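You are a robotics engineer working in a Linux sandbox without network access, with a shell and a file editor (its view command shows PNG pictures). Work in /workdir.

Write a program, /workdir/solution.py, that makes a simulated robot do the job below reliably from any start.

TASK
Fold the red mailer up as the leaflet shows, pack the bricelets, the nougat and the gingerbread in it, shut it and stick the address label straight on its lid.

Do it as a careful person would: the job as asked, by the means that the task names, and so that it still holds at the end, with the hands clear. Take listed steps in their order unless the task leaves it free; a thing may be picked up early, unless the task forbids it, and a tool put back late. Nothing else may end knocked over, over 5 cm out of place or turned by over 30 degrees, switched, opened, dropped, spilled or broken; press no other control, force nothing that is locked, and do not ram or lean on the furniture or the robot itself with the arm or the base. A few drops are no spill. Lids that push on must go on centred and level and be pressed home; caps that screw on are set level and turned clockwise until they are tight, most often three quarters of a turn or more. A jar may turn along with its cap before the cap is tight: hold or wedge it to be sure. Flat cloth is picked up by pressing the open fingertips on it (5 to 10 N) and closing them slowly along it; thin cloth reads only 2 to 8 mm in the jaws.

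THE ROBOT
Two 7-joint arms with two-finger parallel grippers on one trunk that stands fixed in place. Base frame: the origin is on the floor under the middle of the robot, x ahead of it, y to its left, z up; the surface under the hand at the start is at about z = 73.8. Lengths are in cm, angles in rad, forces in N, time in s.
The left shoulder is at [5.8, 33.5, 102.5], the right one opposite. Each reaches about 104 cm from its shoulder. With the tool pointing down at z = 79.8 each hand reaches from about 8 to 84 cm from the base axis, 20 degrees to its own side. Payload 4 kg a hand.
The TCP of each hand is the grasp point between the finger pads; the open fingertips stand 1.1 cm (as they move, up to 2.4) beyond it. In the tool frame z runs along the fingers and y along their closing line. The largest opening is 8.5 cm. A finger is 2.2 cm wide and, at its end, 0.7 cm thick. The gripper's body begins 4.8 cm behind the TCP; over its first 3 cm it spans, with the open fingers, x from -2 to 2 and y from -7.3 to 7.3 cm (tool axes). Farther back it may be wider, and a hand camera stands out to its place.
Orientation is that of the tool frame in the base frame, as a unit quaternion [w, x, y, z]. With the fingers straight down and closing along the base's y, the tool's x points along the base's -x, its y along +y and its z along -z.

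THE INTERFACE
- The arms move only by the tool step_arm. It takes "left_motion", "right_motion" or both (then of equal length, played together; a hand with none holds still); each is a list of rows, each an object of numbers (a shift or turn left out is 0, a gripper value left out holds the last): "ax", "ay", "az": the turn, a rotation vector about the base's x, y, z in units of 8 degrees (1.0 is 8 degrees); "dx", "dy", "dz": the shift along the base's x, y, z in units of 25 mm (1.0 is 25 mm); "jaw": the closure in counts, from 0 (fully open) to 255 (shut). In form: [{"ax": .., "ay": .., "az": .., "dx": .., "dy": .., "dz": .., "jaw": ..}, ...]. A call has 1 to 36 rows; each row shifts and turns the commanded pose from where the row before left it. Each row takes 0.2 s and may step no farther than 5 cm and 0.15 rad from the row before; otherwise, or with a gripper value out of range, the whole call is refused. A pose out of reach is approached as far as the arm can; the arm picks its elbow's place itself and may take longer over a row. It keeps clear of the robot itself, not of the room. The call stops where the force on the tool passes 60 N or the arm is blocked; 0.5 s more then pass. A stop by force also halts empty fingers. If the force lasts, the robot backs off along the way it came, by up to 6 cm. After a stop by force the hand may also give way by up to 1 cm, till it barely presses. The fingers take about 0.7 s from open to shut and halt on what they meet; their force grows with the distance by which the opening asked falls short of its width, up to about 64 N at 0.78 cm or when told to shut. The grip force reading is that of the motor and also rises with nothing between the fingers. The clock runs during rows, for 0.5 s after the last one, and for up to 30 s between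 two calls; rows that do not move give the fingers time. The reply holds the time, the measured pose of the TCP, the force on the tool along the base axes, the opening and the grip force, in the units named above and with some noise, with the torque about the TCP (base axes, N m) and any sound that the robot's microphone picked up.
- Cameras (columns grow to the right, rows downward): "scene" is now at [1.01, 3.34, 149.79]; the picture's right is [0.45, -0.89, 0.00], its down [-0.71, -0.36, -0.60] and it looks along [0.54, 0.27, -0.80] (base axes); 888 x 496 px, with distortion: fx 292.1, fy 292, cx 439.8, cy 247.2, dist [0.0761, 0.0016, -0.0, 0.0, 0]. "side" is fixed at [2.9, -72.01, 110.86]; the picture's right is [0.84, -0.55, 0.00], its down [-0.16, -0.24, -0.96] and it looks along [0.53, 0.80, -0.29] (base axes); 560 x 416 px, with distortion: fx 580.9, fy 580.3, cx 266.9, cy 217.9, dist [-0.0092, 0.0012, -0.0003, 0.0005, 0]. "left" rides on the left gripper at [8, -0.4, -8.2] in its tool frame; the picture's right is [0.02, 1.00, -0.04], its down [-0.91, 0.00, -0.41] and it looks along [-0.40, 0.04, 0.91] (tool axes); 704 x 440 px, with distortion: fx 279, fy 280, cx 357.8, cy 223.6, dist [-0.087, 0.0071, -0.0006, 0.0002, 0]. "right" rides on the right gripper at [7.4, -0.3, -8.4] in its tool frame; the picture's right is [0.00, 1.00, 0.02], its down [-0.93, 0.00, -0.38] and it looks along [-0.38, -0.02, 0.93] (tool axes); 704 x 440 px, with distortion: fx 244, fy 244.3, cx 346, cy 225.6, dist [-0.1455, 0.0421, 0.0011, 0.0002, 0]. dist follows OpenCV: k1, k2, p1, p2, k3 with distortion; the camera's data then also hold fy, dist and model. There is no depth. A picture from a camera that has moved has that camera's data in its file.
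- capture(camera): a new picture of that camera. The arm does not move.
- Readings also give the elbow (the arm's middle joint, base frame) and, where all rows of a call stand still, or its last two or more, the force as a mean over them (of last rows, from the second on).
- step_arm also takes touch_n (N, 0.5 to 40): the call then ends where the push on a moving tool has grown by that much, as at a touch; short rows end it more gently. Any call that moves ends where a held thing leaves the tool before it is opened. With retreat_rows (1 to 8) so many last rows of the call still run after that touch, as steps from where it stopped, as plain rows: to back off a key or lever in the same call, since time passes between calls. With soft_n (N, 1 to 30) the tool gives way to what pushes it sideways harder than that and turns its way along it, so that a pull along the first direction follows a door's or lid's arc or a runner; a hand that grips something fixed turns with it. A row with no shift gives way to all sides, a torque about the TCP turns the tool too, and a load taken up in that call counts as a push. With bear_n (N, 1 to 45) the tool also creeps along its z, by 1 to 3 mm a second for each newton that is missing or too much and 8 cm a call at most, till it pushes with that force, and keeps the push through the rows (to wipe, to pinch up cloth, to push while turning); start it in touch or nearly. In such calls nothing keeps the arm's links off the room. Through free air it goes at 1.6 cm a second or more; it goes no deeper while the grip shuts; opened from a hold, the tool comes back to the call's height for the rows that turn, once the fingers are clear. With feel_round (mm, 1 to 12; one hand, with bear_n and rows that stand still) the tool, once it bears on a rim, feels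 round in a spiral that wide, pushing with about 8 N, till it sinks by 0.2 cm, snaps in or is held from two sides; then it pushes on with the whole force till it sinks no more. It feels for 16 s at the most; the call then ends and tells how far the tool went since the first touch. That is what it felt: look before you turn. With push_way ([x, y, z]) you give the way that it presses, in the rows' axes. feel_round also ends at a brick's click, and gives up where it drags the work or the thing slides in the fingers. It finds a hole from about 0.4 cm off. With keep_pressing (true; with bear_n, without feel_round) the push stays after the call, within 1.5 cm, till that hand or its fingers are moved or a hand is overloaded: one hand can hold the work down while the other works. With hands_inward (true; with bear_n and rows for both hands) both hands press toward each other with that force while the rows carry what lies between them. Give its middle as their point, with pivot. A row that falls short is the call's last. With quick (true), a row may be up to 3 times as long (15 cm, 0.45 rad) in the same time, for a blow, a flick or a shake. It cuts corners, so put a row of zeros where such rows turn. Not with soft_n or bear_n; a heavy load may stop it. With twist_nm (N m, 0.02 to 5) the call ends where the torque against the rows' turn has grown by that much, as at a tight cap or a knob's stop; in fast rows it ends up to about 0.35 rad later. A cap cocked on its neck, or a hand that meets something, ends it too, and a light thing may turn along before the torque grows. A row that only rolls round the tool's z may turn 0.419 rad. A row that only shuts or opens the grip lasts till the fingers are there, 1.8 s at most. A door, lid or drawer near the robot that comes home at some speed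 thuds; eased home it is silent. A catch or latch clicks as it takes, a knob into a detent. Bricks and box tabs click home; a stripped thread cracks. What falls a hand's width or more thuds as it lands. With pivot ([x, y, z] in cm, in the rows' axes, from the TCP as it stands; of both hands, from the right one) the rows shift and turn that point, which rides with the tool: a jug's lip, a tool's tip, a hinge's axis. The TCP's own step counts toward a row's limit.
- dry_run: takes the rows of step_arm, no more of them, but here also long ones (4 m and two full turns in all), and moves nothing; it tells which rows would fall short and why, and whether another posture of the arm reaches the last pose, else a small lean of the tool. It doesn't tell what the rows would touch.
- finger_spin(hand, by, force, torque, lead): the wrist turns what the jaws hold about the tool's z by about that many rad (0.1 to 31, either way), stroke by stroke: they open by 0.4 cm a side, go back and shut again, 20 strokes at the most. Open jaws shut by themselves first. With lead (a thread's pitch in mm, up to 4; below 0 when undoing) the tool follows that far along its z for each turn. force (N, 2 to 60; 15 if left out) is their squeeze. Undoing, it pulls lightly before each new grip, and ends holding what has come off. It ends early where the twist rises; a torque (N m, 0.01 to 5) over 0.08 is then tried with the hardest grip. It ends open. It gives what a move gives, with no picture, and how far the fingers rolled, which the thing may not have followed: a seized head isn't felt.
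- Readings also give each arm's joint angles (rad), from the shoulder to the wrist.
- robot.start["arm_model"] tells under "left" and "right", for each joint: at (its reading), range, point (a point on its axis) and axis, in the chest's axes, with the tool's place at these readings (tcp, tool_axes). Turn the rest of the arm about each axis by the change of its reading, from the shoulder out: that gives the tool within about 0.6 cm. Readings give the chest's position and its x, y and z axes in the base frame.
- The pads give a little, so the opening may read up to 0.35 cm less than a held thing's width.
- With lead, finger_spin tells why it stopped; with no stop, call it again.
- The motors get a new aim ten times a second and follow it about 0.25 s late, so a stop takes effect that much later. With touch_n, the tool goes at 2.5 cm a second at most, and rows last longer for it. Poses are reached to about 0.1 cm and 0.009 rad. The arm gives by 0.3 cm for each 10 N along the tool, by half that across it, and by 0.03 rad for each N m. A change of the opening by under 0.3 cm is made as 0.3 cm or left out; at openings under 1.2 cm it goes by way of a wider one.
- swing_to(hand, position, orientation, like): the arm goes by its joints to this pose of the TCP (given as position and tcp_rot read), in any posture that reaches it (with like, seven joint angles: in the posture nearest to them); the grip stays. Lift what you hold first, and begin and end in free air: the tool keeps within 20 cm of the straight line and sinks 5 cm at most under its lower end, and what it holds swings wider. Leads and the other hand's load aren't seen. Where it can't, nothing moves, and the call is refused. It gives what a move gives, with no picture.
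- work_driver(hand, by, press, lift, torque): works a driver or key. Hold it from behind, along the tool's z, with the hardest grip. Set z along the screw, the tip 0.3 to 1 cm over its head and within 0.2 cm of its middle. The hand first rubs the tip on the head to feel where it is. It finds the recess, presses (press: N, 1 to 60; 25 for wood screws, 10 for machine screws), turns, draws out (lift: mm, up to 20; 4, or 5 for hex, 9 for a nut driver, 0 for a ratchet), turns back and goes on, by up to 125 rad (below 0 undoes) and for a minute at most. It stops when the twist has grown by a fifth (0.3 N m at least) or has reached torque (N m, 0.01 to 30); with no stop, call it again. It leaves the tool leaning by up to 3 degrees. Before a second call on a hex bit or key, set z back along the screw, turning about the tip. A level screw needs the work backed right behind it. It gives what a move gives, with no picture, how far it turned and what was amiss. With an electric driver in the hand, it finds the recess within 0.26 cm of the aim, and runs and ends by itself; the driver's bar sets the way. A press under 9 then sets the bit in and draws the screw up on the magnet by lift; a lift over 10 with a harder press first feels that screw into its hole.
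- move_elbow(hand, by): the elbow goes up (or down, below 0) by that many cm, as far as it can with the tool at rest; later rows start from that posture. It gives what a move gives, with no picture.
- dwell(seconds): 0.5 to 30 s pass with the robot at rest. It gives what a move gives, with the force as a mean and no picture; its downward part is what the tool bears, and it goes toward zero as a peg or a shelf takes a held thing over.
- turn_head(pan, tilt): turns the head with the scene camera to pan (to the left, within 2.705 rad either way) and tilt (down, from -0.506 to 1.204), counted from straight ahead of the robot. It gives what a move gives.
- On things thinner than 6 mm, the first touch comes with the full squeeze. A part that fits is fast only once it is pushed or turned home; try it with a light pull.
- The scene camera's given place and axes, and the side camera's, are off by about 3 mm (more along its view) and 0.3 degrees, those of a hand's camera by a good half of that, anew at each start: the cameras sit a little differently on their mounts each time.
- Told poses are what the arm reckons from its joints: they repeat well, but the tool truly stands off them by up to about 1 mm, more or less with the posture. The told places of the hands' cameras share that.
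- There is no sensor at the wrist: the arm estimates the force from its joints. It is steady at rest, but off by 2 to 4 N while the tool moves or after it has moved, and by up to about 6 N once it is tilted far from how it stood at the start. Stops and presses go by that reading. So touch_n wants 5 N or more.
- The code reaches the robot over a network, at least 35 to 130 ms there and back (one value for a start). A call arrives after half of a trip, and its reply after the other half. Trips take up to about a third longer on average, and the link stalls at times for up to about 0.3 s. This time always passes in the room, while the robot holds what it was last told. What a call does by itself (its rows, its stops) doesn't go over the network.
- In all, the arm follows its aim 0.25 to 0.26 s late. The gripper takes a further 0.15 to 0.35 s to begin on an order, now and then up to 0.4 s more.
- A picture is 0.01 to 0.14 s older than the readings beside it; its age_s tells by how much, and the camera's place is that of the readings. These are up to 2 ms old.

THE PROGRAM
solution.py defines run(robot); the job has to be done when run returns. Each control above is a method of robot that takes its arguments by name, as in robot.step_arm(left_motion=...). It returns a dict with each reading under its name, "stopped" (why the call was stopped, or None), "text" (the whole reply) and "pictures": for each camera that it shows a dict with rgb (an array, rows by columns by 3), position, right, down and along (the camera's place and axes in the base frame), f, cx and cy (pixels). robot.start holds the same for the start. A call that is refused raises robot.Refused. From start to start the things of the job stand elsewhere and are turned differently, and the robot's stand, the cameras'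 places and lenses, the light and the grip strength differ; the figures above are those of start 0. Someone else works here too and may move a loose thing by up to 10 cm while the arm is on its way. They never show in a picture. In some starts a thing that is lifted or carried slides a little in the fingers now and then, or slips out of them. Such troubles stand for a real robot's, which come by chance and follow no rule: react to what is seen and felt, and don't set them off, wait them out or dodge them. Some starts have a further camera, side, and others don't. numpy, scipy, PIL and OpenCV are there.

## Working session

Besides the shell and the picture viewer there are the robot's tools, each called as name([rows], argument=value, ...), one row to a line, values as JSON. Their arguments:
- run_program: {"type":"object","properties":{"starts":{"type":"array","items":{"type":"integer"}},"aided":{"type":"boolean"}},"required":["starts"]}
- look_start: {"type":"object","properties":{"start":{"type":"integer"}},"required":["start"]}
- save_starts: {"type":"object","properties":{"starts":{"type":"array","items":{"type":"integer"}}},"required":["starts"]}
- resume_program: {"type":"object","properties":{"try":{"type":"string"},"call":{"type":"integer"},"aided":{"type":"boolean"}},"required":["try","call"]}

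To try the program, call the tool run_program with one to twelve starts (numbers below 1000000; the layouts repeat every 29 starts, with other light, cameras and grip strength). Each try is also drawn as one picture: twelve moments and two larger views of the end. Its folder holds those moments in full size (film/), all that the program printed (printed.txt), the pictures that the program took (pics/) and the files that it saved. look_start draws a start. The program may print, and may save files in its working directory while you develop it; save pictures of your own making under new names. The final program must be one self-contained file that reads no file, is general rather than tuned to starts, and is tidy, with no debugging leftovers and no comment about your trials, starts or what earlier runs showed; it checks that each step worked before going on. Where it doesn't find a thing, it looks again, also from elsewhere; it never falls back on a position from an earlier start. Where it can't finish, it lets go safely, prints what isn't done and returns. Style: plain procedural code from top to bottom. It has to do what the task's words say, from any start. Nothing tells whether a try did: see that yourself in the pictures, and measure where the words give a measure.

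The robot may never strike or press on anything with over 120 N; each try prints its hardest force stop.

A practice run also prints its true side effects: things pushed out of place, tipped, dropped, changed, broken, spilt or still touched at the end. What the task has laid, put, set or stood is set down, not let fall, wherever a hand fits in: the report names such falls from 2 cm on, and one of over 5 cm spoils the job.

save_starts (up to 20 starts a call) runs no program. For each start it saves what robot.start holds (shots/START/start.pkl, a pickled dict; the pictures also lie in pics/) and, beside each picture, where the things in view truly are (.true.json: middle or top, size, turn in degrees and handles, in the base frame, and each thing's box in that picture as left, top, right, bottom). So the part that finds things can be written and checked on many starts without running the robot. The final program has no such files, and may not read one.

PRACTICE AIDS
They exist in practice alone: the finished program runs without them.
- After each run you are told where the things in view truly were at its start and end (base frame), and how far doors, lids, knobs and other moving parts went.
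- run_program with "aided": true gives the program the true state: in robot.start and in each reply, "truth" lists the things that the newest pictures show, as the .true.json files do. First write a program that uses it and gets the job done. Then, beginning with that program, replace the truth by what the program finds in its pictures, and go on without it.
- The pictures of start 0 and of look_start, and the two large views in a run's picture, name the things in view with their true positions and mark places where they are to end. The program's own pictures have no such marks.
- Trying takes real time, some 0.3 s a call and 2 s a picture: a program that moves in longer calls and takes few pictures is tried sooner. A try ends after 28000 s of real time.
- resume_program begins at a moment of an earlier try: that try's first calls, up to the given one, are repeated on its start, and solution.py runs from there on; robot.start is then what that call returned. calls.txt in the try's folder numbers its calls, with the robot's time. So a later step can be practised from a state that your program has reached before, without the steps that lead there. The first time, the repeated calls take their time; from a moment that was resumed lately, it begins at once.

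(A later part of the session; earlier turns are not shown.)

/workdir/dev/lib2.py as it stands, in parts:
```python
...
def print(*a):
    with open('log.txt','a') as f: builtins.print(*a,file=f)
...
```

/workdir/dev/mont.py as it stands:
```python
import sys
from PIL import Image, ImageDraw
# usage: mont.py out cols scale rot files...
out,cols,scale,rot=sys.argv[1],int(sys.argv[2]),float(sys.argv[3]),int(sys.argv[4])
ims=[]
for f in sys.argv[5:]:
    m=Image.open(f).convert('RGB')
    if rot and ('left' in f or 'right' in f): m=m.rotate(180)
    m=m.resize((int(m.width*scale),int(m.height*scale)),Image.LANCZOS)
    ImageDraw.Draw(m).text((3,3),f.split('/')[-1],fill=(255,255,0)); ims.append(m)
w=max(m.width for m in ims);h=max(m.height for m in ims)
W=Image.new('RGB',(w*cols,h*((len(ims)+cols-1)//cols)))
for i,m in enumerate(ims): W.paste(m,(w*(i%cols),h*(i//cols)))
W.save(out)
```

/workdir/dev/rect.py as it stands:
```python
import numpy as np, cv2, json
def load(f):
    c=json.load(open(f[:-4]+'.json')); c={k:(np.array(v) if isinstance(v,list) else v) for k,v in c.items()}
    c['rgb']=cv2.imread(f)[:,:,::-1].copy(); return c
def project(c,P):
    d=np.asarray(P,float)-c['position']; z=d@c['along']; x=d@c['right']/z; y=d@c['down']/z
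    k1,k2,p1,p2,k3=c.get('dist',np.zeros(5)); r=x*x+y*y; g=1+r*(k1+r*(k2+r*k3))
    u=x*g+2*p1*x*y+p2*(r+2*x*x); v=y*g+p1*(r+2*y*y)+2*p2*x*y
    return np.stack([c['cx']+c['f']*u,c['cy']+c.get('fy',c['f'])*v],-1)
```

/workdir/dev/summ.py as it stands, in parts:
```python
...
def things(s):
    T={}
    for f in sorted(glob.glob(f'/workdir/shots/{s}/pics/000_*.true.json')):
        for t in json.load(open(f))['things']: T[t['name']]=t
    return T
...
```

View /workdir/v/sc_a.png

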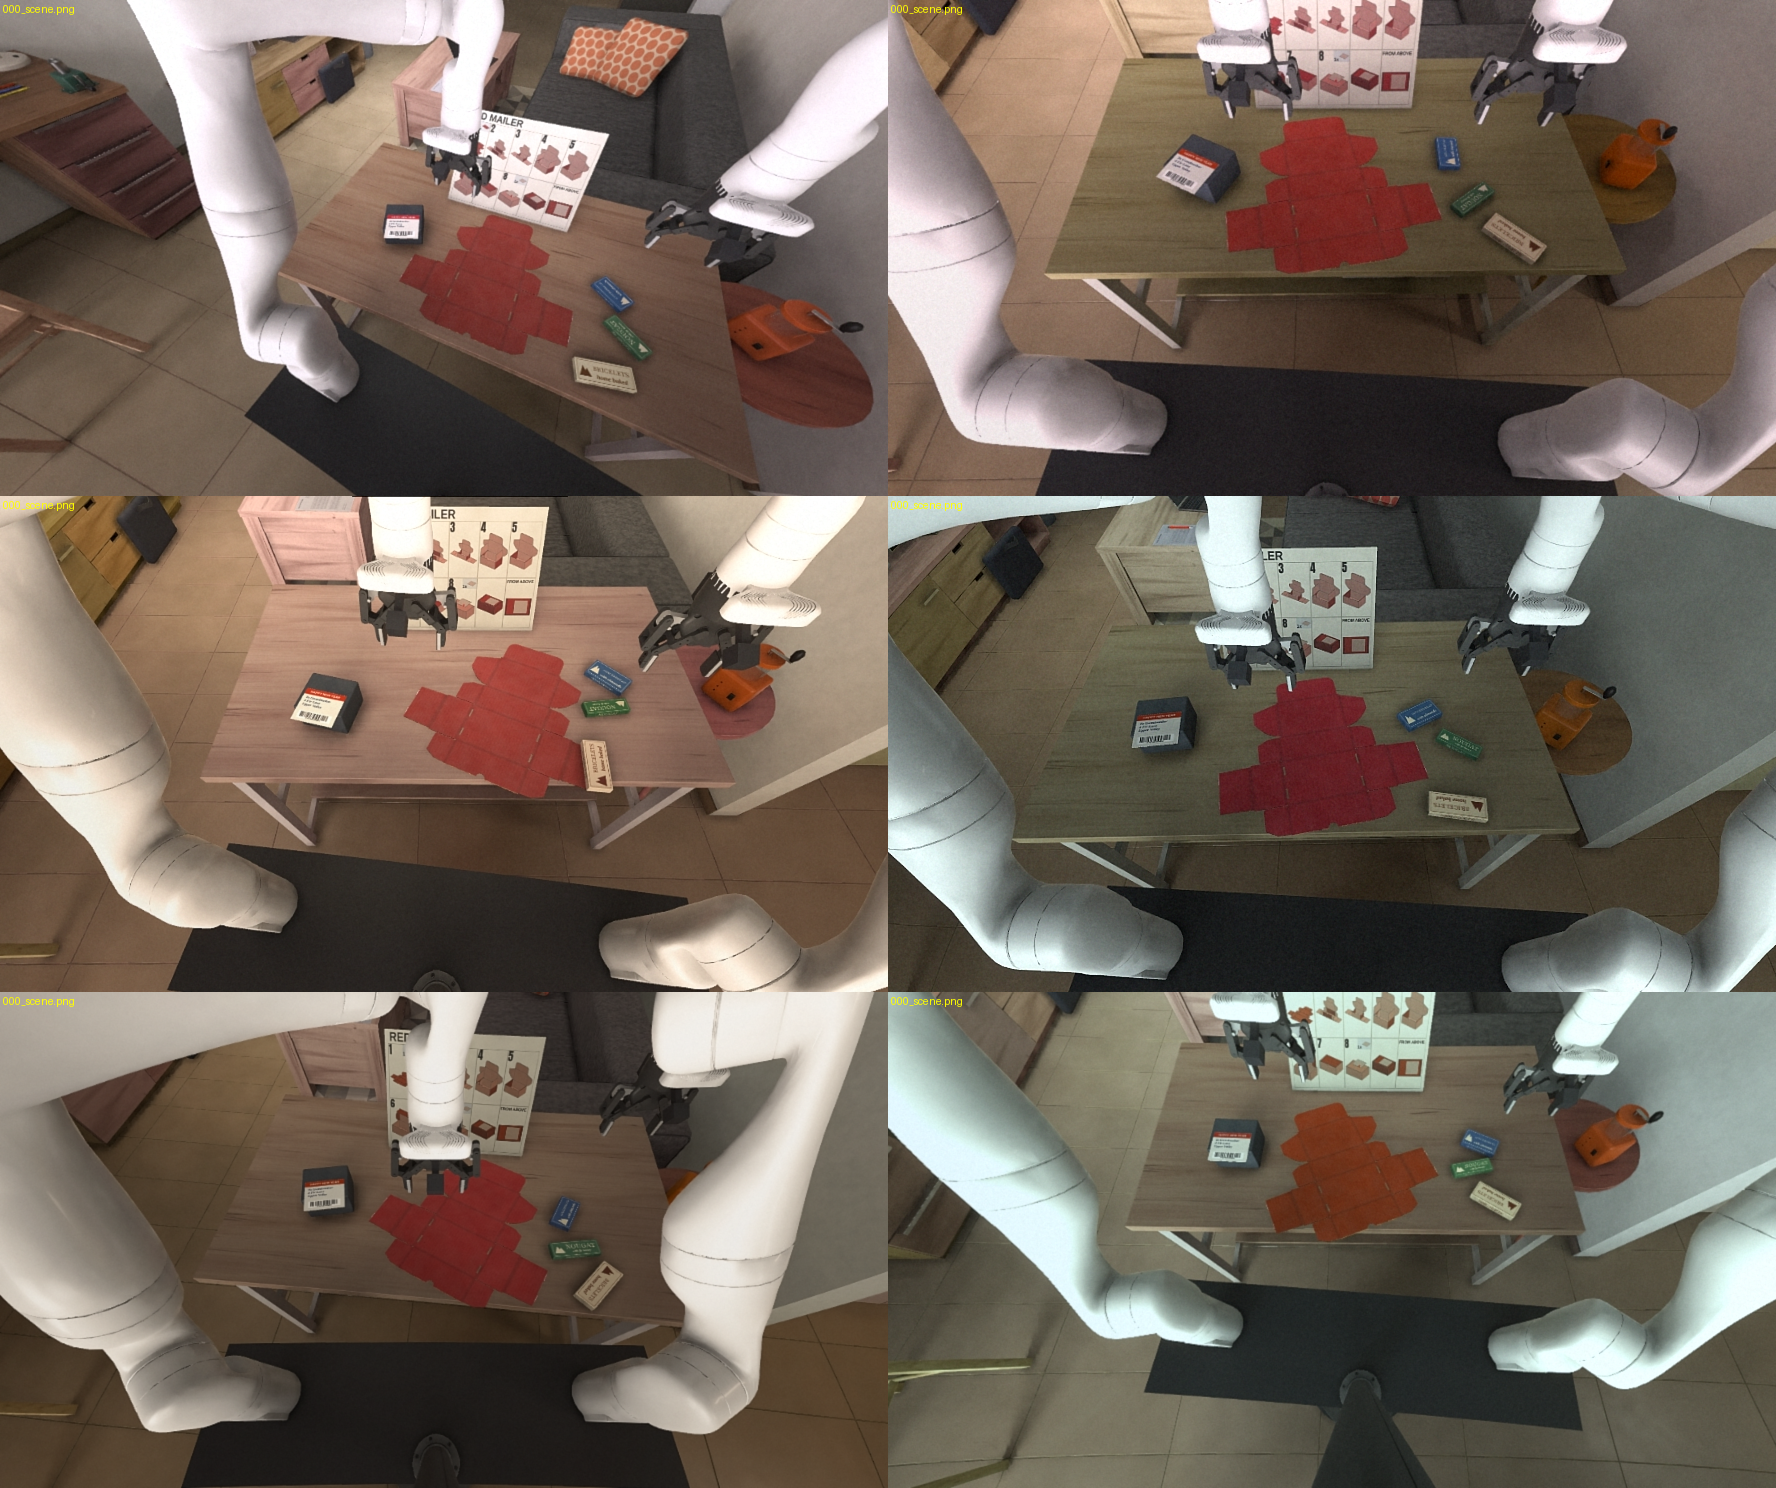

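View /workdir/v/sc_b.png

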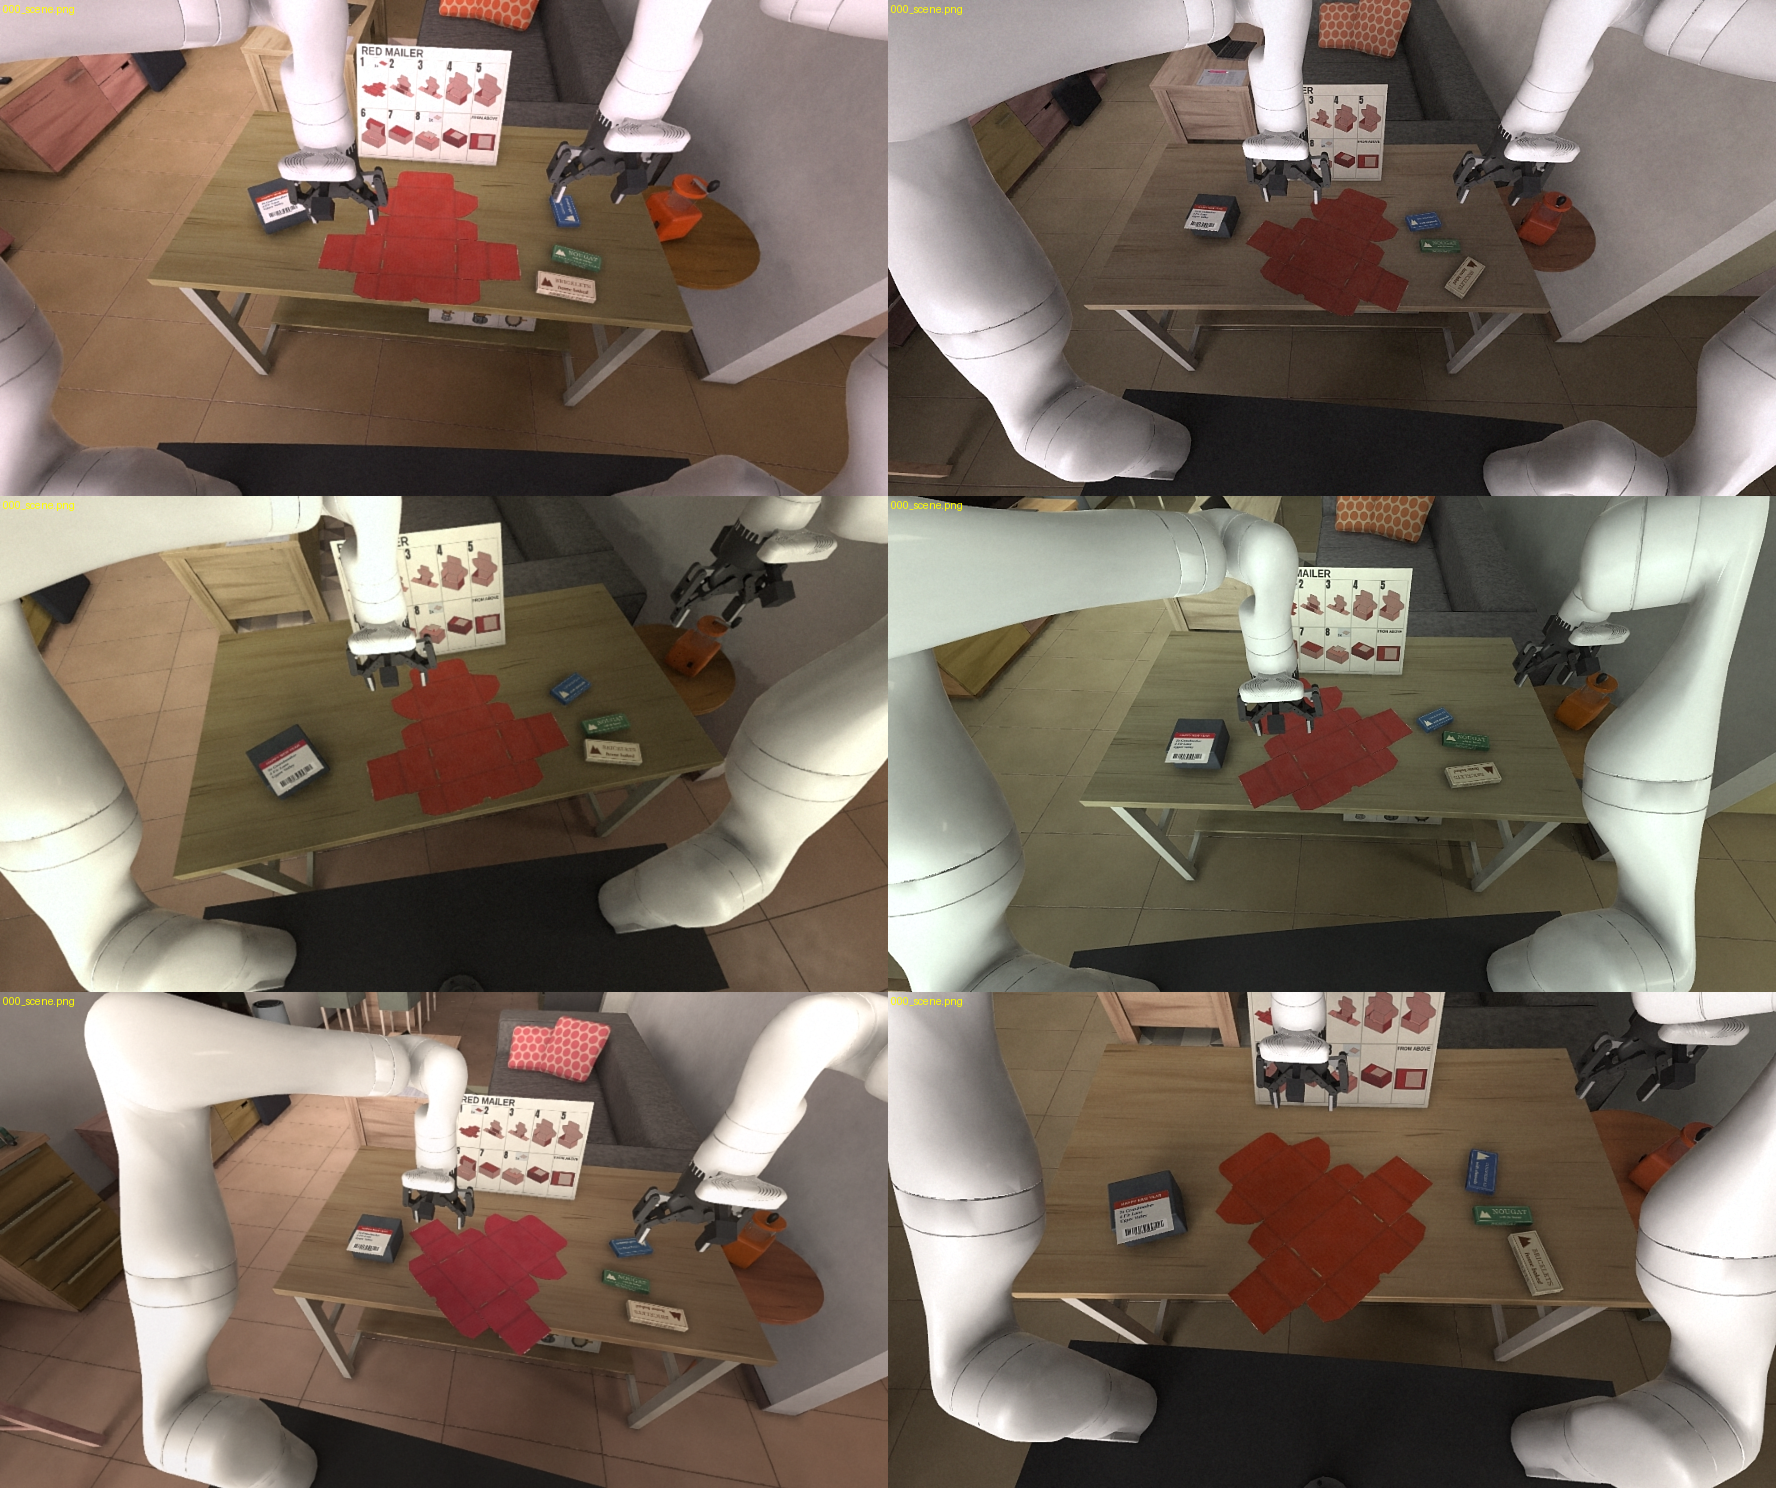

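```bash
cd /workdir && cat > /tmp/o.py <<'E'
import sys; sys.path.insert(0,'dev')
import numpy as np, cv2
from rect import *; from summ import things
k=30
U,V=np.meshgrid(np.arange(0,26,1/k),np.arange(33,-15,-1/k))
acc=[]
for s in range(12):
    t=things(s)['red mailer']; a=np.radians(t['yaw']); z=t['foot_top_z'][0]+0.19
    for cam in ('left','right'):
      c=load(f'shots/{s}/pics/000_{cam}.png')
      for sg in (1,-1):
        P=np.stack([t['centre'][0]+sg*U*np.cos(a)-V*np.sin(a),t['centre'][1]+sg*U*np.sin(a)+V*np.cos(a),U*0+z],-1)
        q=project(c,P).astype(np.float32)
        im=cv2.remap(c['rgb'],q[...,0],q[...,1],cv2.INTER_CUBIC)
        f=im.astype(float); red=(f[...,0]>1.7*f[...,1])&(f[...,0]>50)
        acc.append((red.sum(),s,cam,sg,im))
acc.sort(key=lambda x:-x[0]); print([a[:4] for a in acc[:6]])
out=[]
for a in acc[:2]:
    im=a[4].copy()
    for u in range(0,26): cv2.line(im,(u*k,0),(u*k,10 if u%5 else 2000),(255,255,255),1); 
    for v in range(-15,33): cv2.line(im,(0,(33-v)*k),(10 if v%5 else 2000,(33-v)*k),(255,255,255),1)
    out.append(im)
cv2.imwrite('v/outl.png',np.hstack(out)[:,:,::-1])
print(things(0)['red mailer']); print(things(0)['label feeder']); print(things(0)['address label']); print(things(0)['red mailer back wall']);print(things(0)['red mailer inside'])
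E
python3 /tmp/o.py; ls runs; ls runs/029_start5 runs/029_start5/pics
```

```text
[(np.int64(635751), 5, 'left', -1), (np.int64(618008), 10, 'right', 1), (np.int64(615860), 4, 'left', -1), (np.int64(615106), 3, 'left', -1), (np.int64(612965), 8, 'right', -1), (np.int64(612500), 5, 'right', 1)]
{'name': 'red mailer', 'centre': [41.3, 10.6, 73.9], 'size': [18.6, 11.7, 0.2], 'yaw': -86.0, 'tilt': 0, 'foot_top_z': [73.8, 74.0], 'box': [132, 251, 249, 302]}
{'name': 'label feeder', 'centre': [51.4, 42.2, 77.5], 'size': [12.0, 11.8, 7.5], 'yaw': -64.0, 'tilt': 0, 'foot_top_z': [73.8, 81.3], 'box': [129, 177, 204, 228]}
{'name': 'address label', 'centre': [48.0, 40.5, 81.3], 'size': [10.0, 9.1, 0.0], 'yaw': -64.0, 'tilt': 0, 'foot_top_z': [81.2, 81.4], 'box': [121, 182, 186, 197]}
{'name': 'red mailer back wall', 'centre': [50.7, 11.2, 73.9], 'moves': 'turns', 'axis': [0.06, -1.0, 0.0], 'pivot': [47.1, 11.0, 73.9], 'now': -0.0, 'shut_open': [90.0, 0.0], 'box': [193, 243, 285, 282]}
{'name': 'red mailer inside', 'top': [41.7, 10.7, 74.0], 'size': [14.7, 9.1], 'yaw': -86.0}
002_start0
003_start0
004_start0
005_start0
006_start0
007_start0
008_start0
009_start0
010_start0
011_start6
012_start0
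013_start0
014_start0
015_start0
016_start0
017_start0
018_start0
019_start0
020_start0
021_start0
022_start0
023_start0
024_start1
024_start3
024_start5
024_start6
025_start5
025_start6
026_start5
027_start5
028_start5
029_start5
030_start5
031_start5
032_start5
033_start5
034_start5
035_start5
runs/029_start5:
calls.txt
film
film.png
log.txt
pics
printed.txt
solution.py

runs/029_start5/pics:
127_scene.json
127_scene.png
136_right.json
136_right.png
163_right.json
163_right.png
```

View /workdir/v/outl.png

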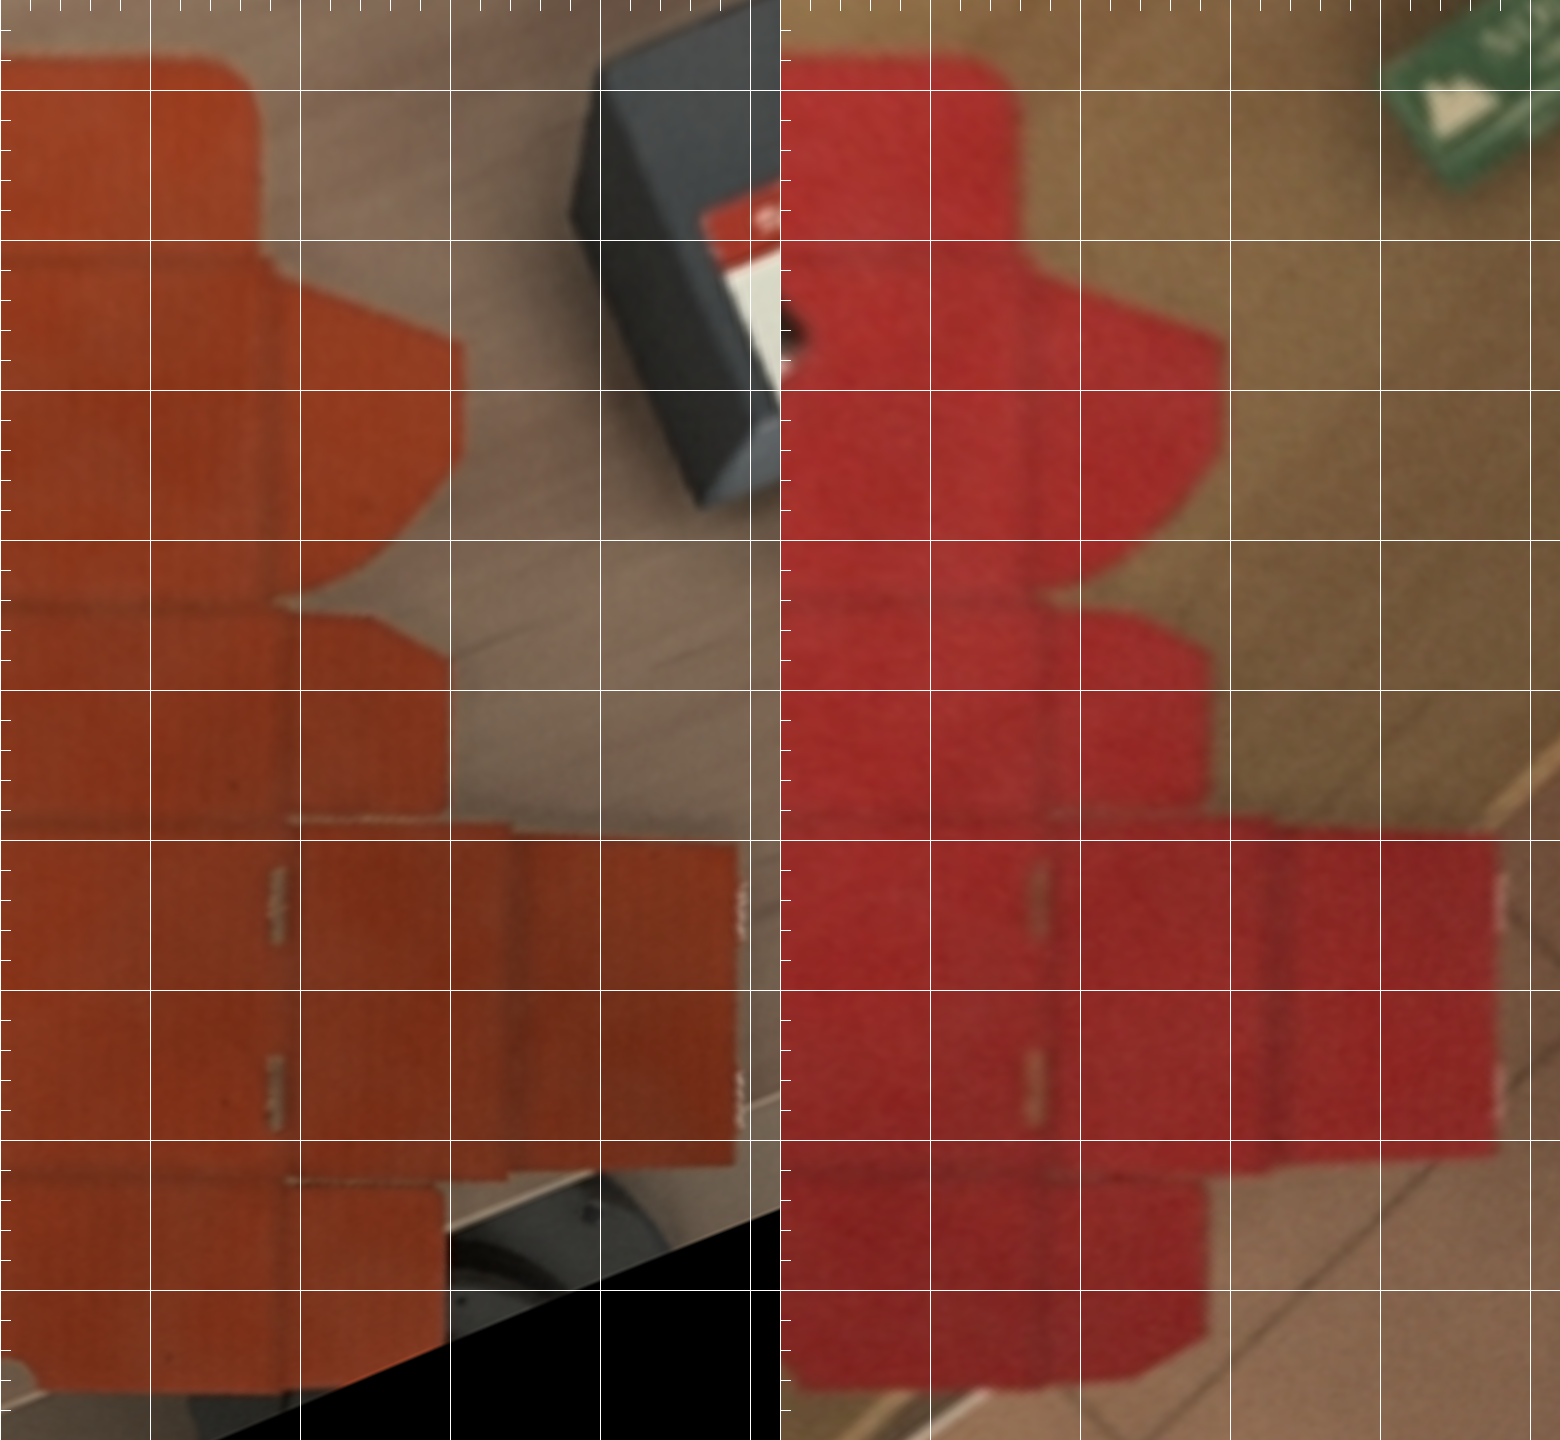

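```bash
cd /workdir && cat > /tmp/o.py <<'E'
import sys; sys.path.insert(0,'dev')
import numpy as np, cv2
from rect import *; from summ import things
def samp(c,t,pts,z):
    a=np.radians(t['yaw']); pts=np.array(pts,float)
    P=np.stack([t['centre'][0]+pts[:,0]*np.cos(a)-pts[:,1]*np.sin(a),t['centre'][1]+pts[:,0]*np.sin(a)+pts[:,1]*np.cos(a),pts[:,0]*0+z],-1)
    q=project(c,P).round().astype(int); h,w=c['rgb'].shape[:2]; q=q[(q[:,0]>0)&(q[:,0]<w)&(q[:,1]>0)&(q[:,1]<h)]
    return np.median(c['rgb'][q[:,1],q[:,0]],0).astype(int) if len(q)>10 else np.array([0,1,0])
g=lambda a,b,c,d:[(u,v) for u in np.linspace(a,b,15) for v in np.linspace(c,d,15)]
for s in range(12):
    T=things(s); t=T['red mailer']; z=t['foot_top_z'][0]
    for cam in ('scene','right','left'):
        c=load(f'shots/{s}/pics/000_{cam}.png')
        r=samp(c,t,g(-8,8,-10,25),z); tb=samp(c,t,g(16,24,8,28)+g(-24,-16,8,28),z)
        o=[samp(c,T[n],g(-T[n]['size'][0]/2.2,T[n]['size'][0]/2.2,-T[n]['size'][1]/2.2,T[n]['size'][1]/2.2),T[n]['foot_top_z'][1]) for n in (('bricelets','nougat','gingerbread') if cam!='left' else ('address label',))]
        print(s,cam[:2],r,f'{r[0]/r[1]:.2f}',tb,f'{tb[0]/tb[1]:.2f}',*o)
E
python3 /tmp/o.py; python3 dev/mont.py v/r_a.png 3 0.85 1 shots/{0,1,2,3,4,5,6,7,8,9,10,11}/pics/000_right.png
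```

```text
0 sc [127  54  49] 2.35 [135 102  86] 1.32 [163 147 125] [68 87 67] [ 61  78 107]
0 ri [151  64  53] 2.36 [160 131  93] 1.22 [186 181 131] [ 74 108  64] [ 65  97 117]
0 le [181  75  73] 2.41 [191 147 128] 1.30 [255 254 255]
1 sc [125  41  36] 3.05 [101  85  62] 1.19 [140 117  98] [58 67 50] [ 62  72 104]
1 ri [127  48  43] 2.65 [103  99  73] 1.04 [148 141 121] [58 78 61] [ 61  85 122]
1 le [129  49  57] 2.63 [103 101  79] 1.02 [203 215 220]
2 sc [159  65  55] 2.45 [170 130 110] 1.31 [202 169 136] [78 98 62] [ 77  92 111]
2 ri [160  66  44] 2.42 [154 125 101] 1.23 [197 170 124] [ 83 109  65] [ 85 102 115]
2 le [157  68  53] 2.31 [163 136 114] 1.20 [246 248 223]
3 sc [100  32  37] 3.12 [87 84 67] 1.04 [131 128 107] [45 71 52] [43 67 91]
3 ri [142  53  52] 2.68 [132 117  94] 1.13 [187 169 143] [ 82 103  82] [ 86 102 124]
3 le [121  37  40] 3.27 [104  93  71] 1.12 [152 149 138]
4 sc [112  37  34] 3.03 [82 68 58] 1.21 [134 115  92] [62 74 55] [53 60 75]
4 ri [142  44  40] 3.23 [121  94  78] 1.29 [153 129 101] [78 96 70] [68 74 99]
4 le [148  46  45] 3.22 [128  95  78] 1.35 [209 192 173]
5 sc [111  51  27] 2.18 [103  94  78] 1.10 [163 164 134] [ 73 110  76] [ 65  87 110]
5 ri [129  49  24] 2.63 [128 105  78] 1.22 [181 167 127] [ 84 117  72] [ 71  93 106]
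5 le [135  55  29] 2.45 [122  99  81] 1.23 [204 196 185]
6 sc [165  57  50] 2.89 [129 104  73] 1.24 [191 161 144] [83 98 76] [ 70  82 114]
6 ri [146  56  49] 2.61 [130 115  75] 1.13 [189 172 145] [ 76 100  70] [ 64  84 114]
6 le [214  78  67] 2.74 [174 146  98] 1.19 [244 224 223]
7 sc [83 35 29] 2.37 [86 72 62] 1.19 [117 105  90] [56 65 51] [49 59 84]
7 ri [99 41 28] 2.41 [102  86  63] 1.19 [129 118  89] [64 81 55] [60 75 97]
7 le [104  45  36] 2.31 [108  91  75] 1.19 [187 176 170]
8 sc [111  42  30] 2.64 [92 80 51] 1.15 [138 126  97] [58 72 47] [47 57 69]
8 ri [138  54  29] 2.56 [113  99  62] 1.14 [162 152 116] [71 90 63] [61 73 91]
8 le [119  51  32] 2.33 [100  91  61] 1.10 [181 181 178]
9 sc [105  46  39] 2.28 [97 96 71] 1.01 [128 126 101] [52 68 48] [54 72 87]
9 ri [140  60  48] 2.33 [135 128  93] 1.05 [160 152 123] [63 85 59] [ 76  95 113]
9 le [190  67  64] 2.84 [157 132 108] 1.19 [254 252 253]
10 sc [137  45  52] 3.04 [113  87  68] 1.30 [160 137 112] [67 80 57] [58 70 87]
10 ri [153  45  40] 3.40 [124  97  65] 1.28 [166 138 102] [79 91 64] [67 81 98]
10 le [147  42  45] 3.50 [129  97  66] 1.33 [213 193 170]
11 sc [100  35  18] 2.86 [105  84  61] 1.25 [118 107  86] [53 69 50] [46 55 78]
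11 ri [125  42  32] 2.98 [144 113  90] 1.27 [149 136 121] [64 85 66] [53 66 99]
11 le [125  47  29] 2.66 [149 124  92] 1.20 [137  77  66]
```

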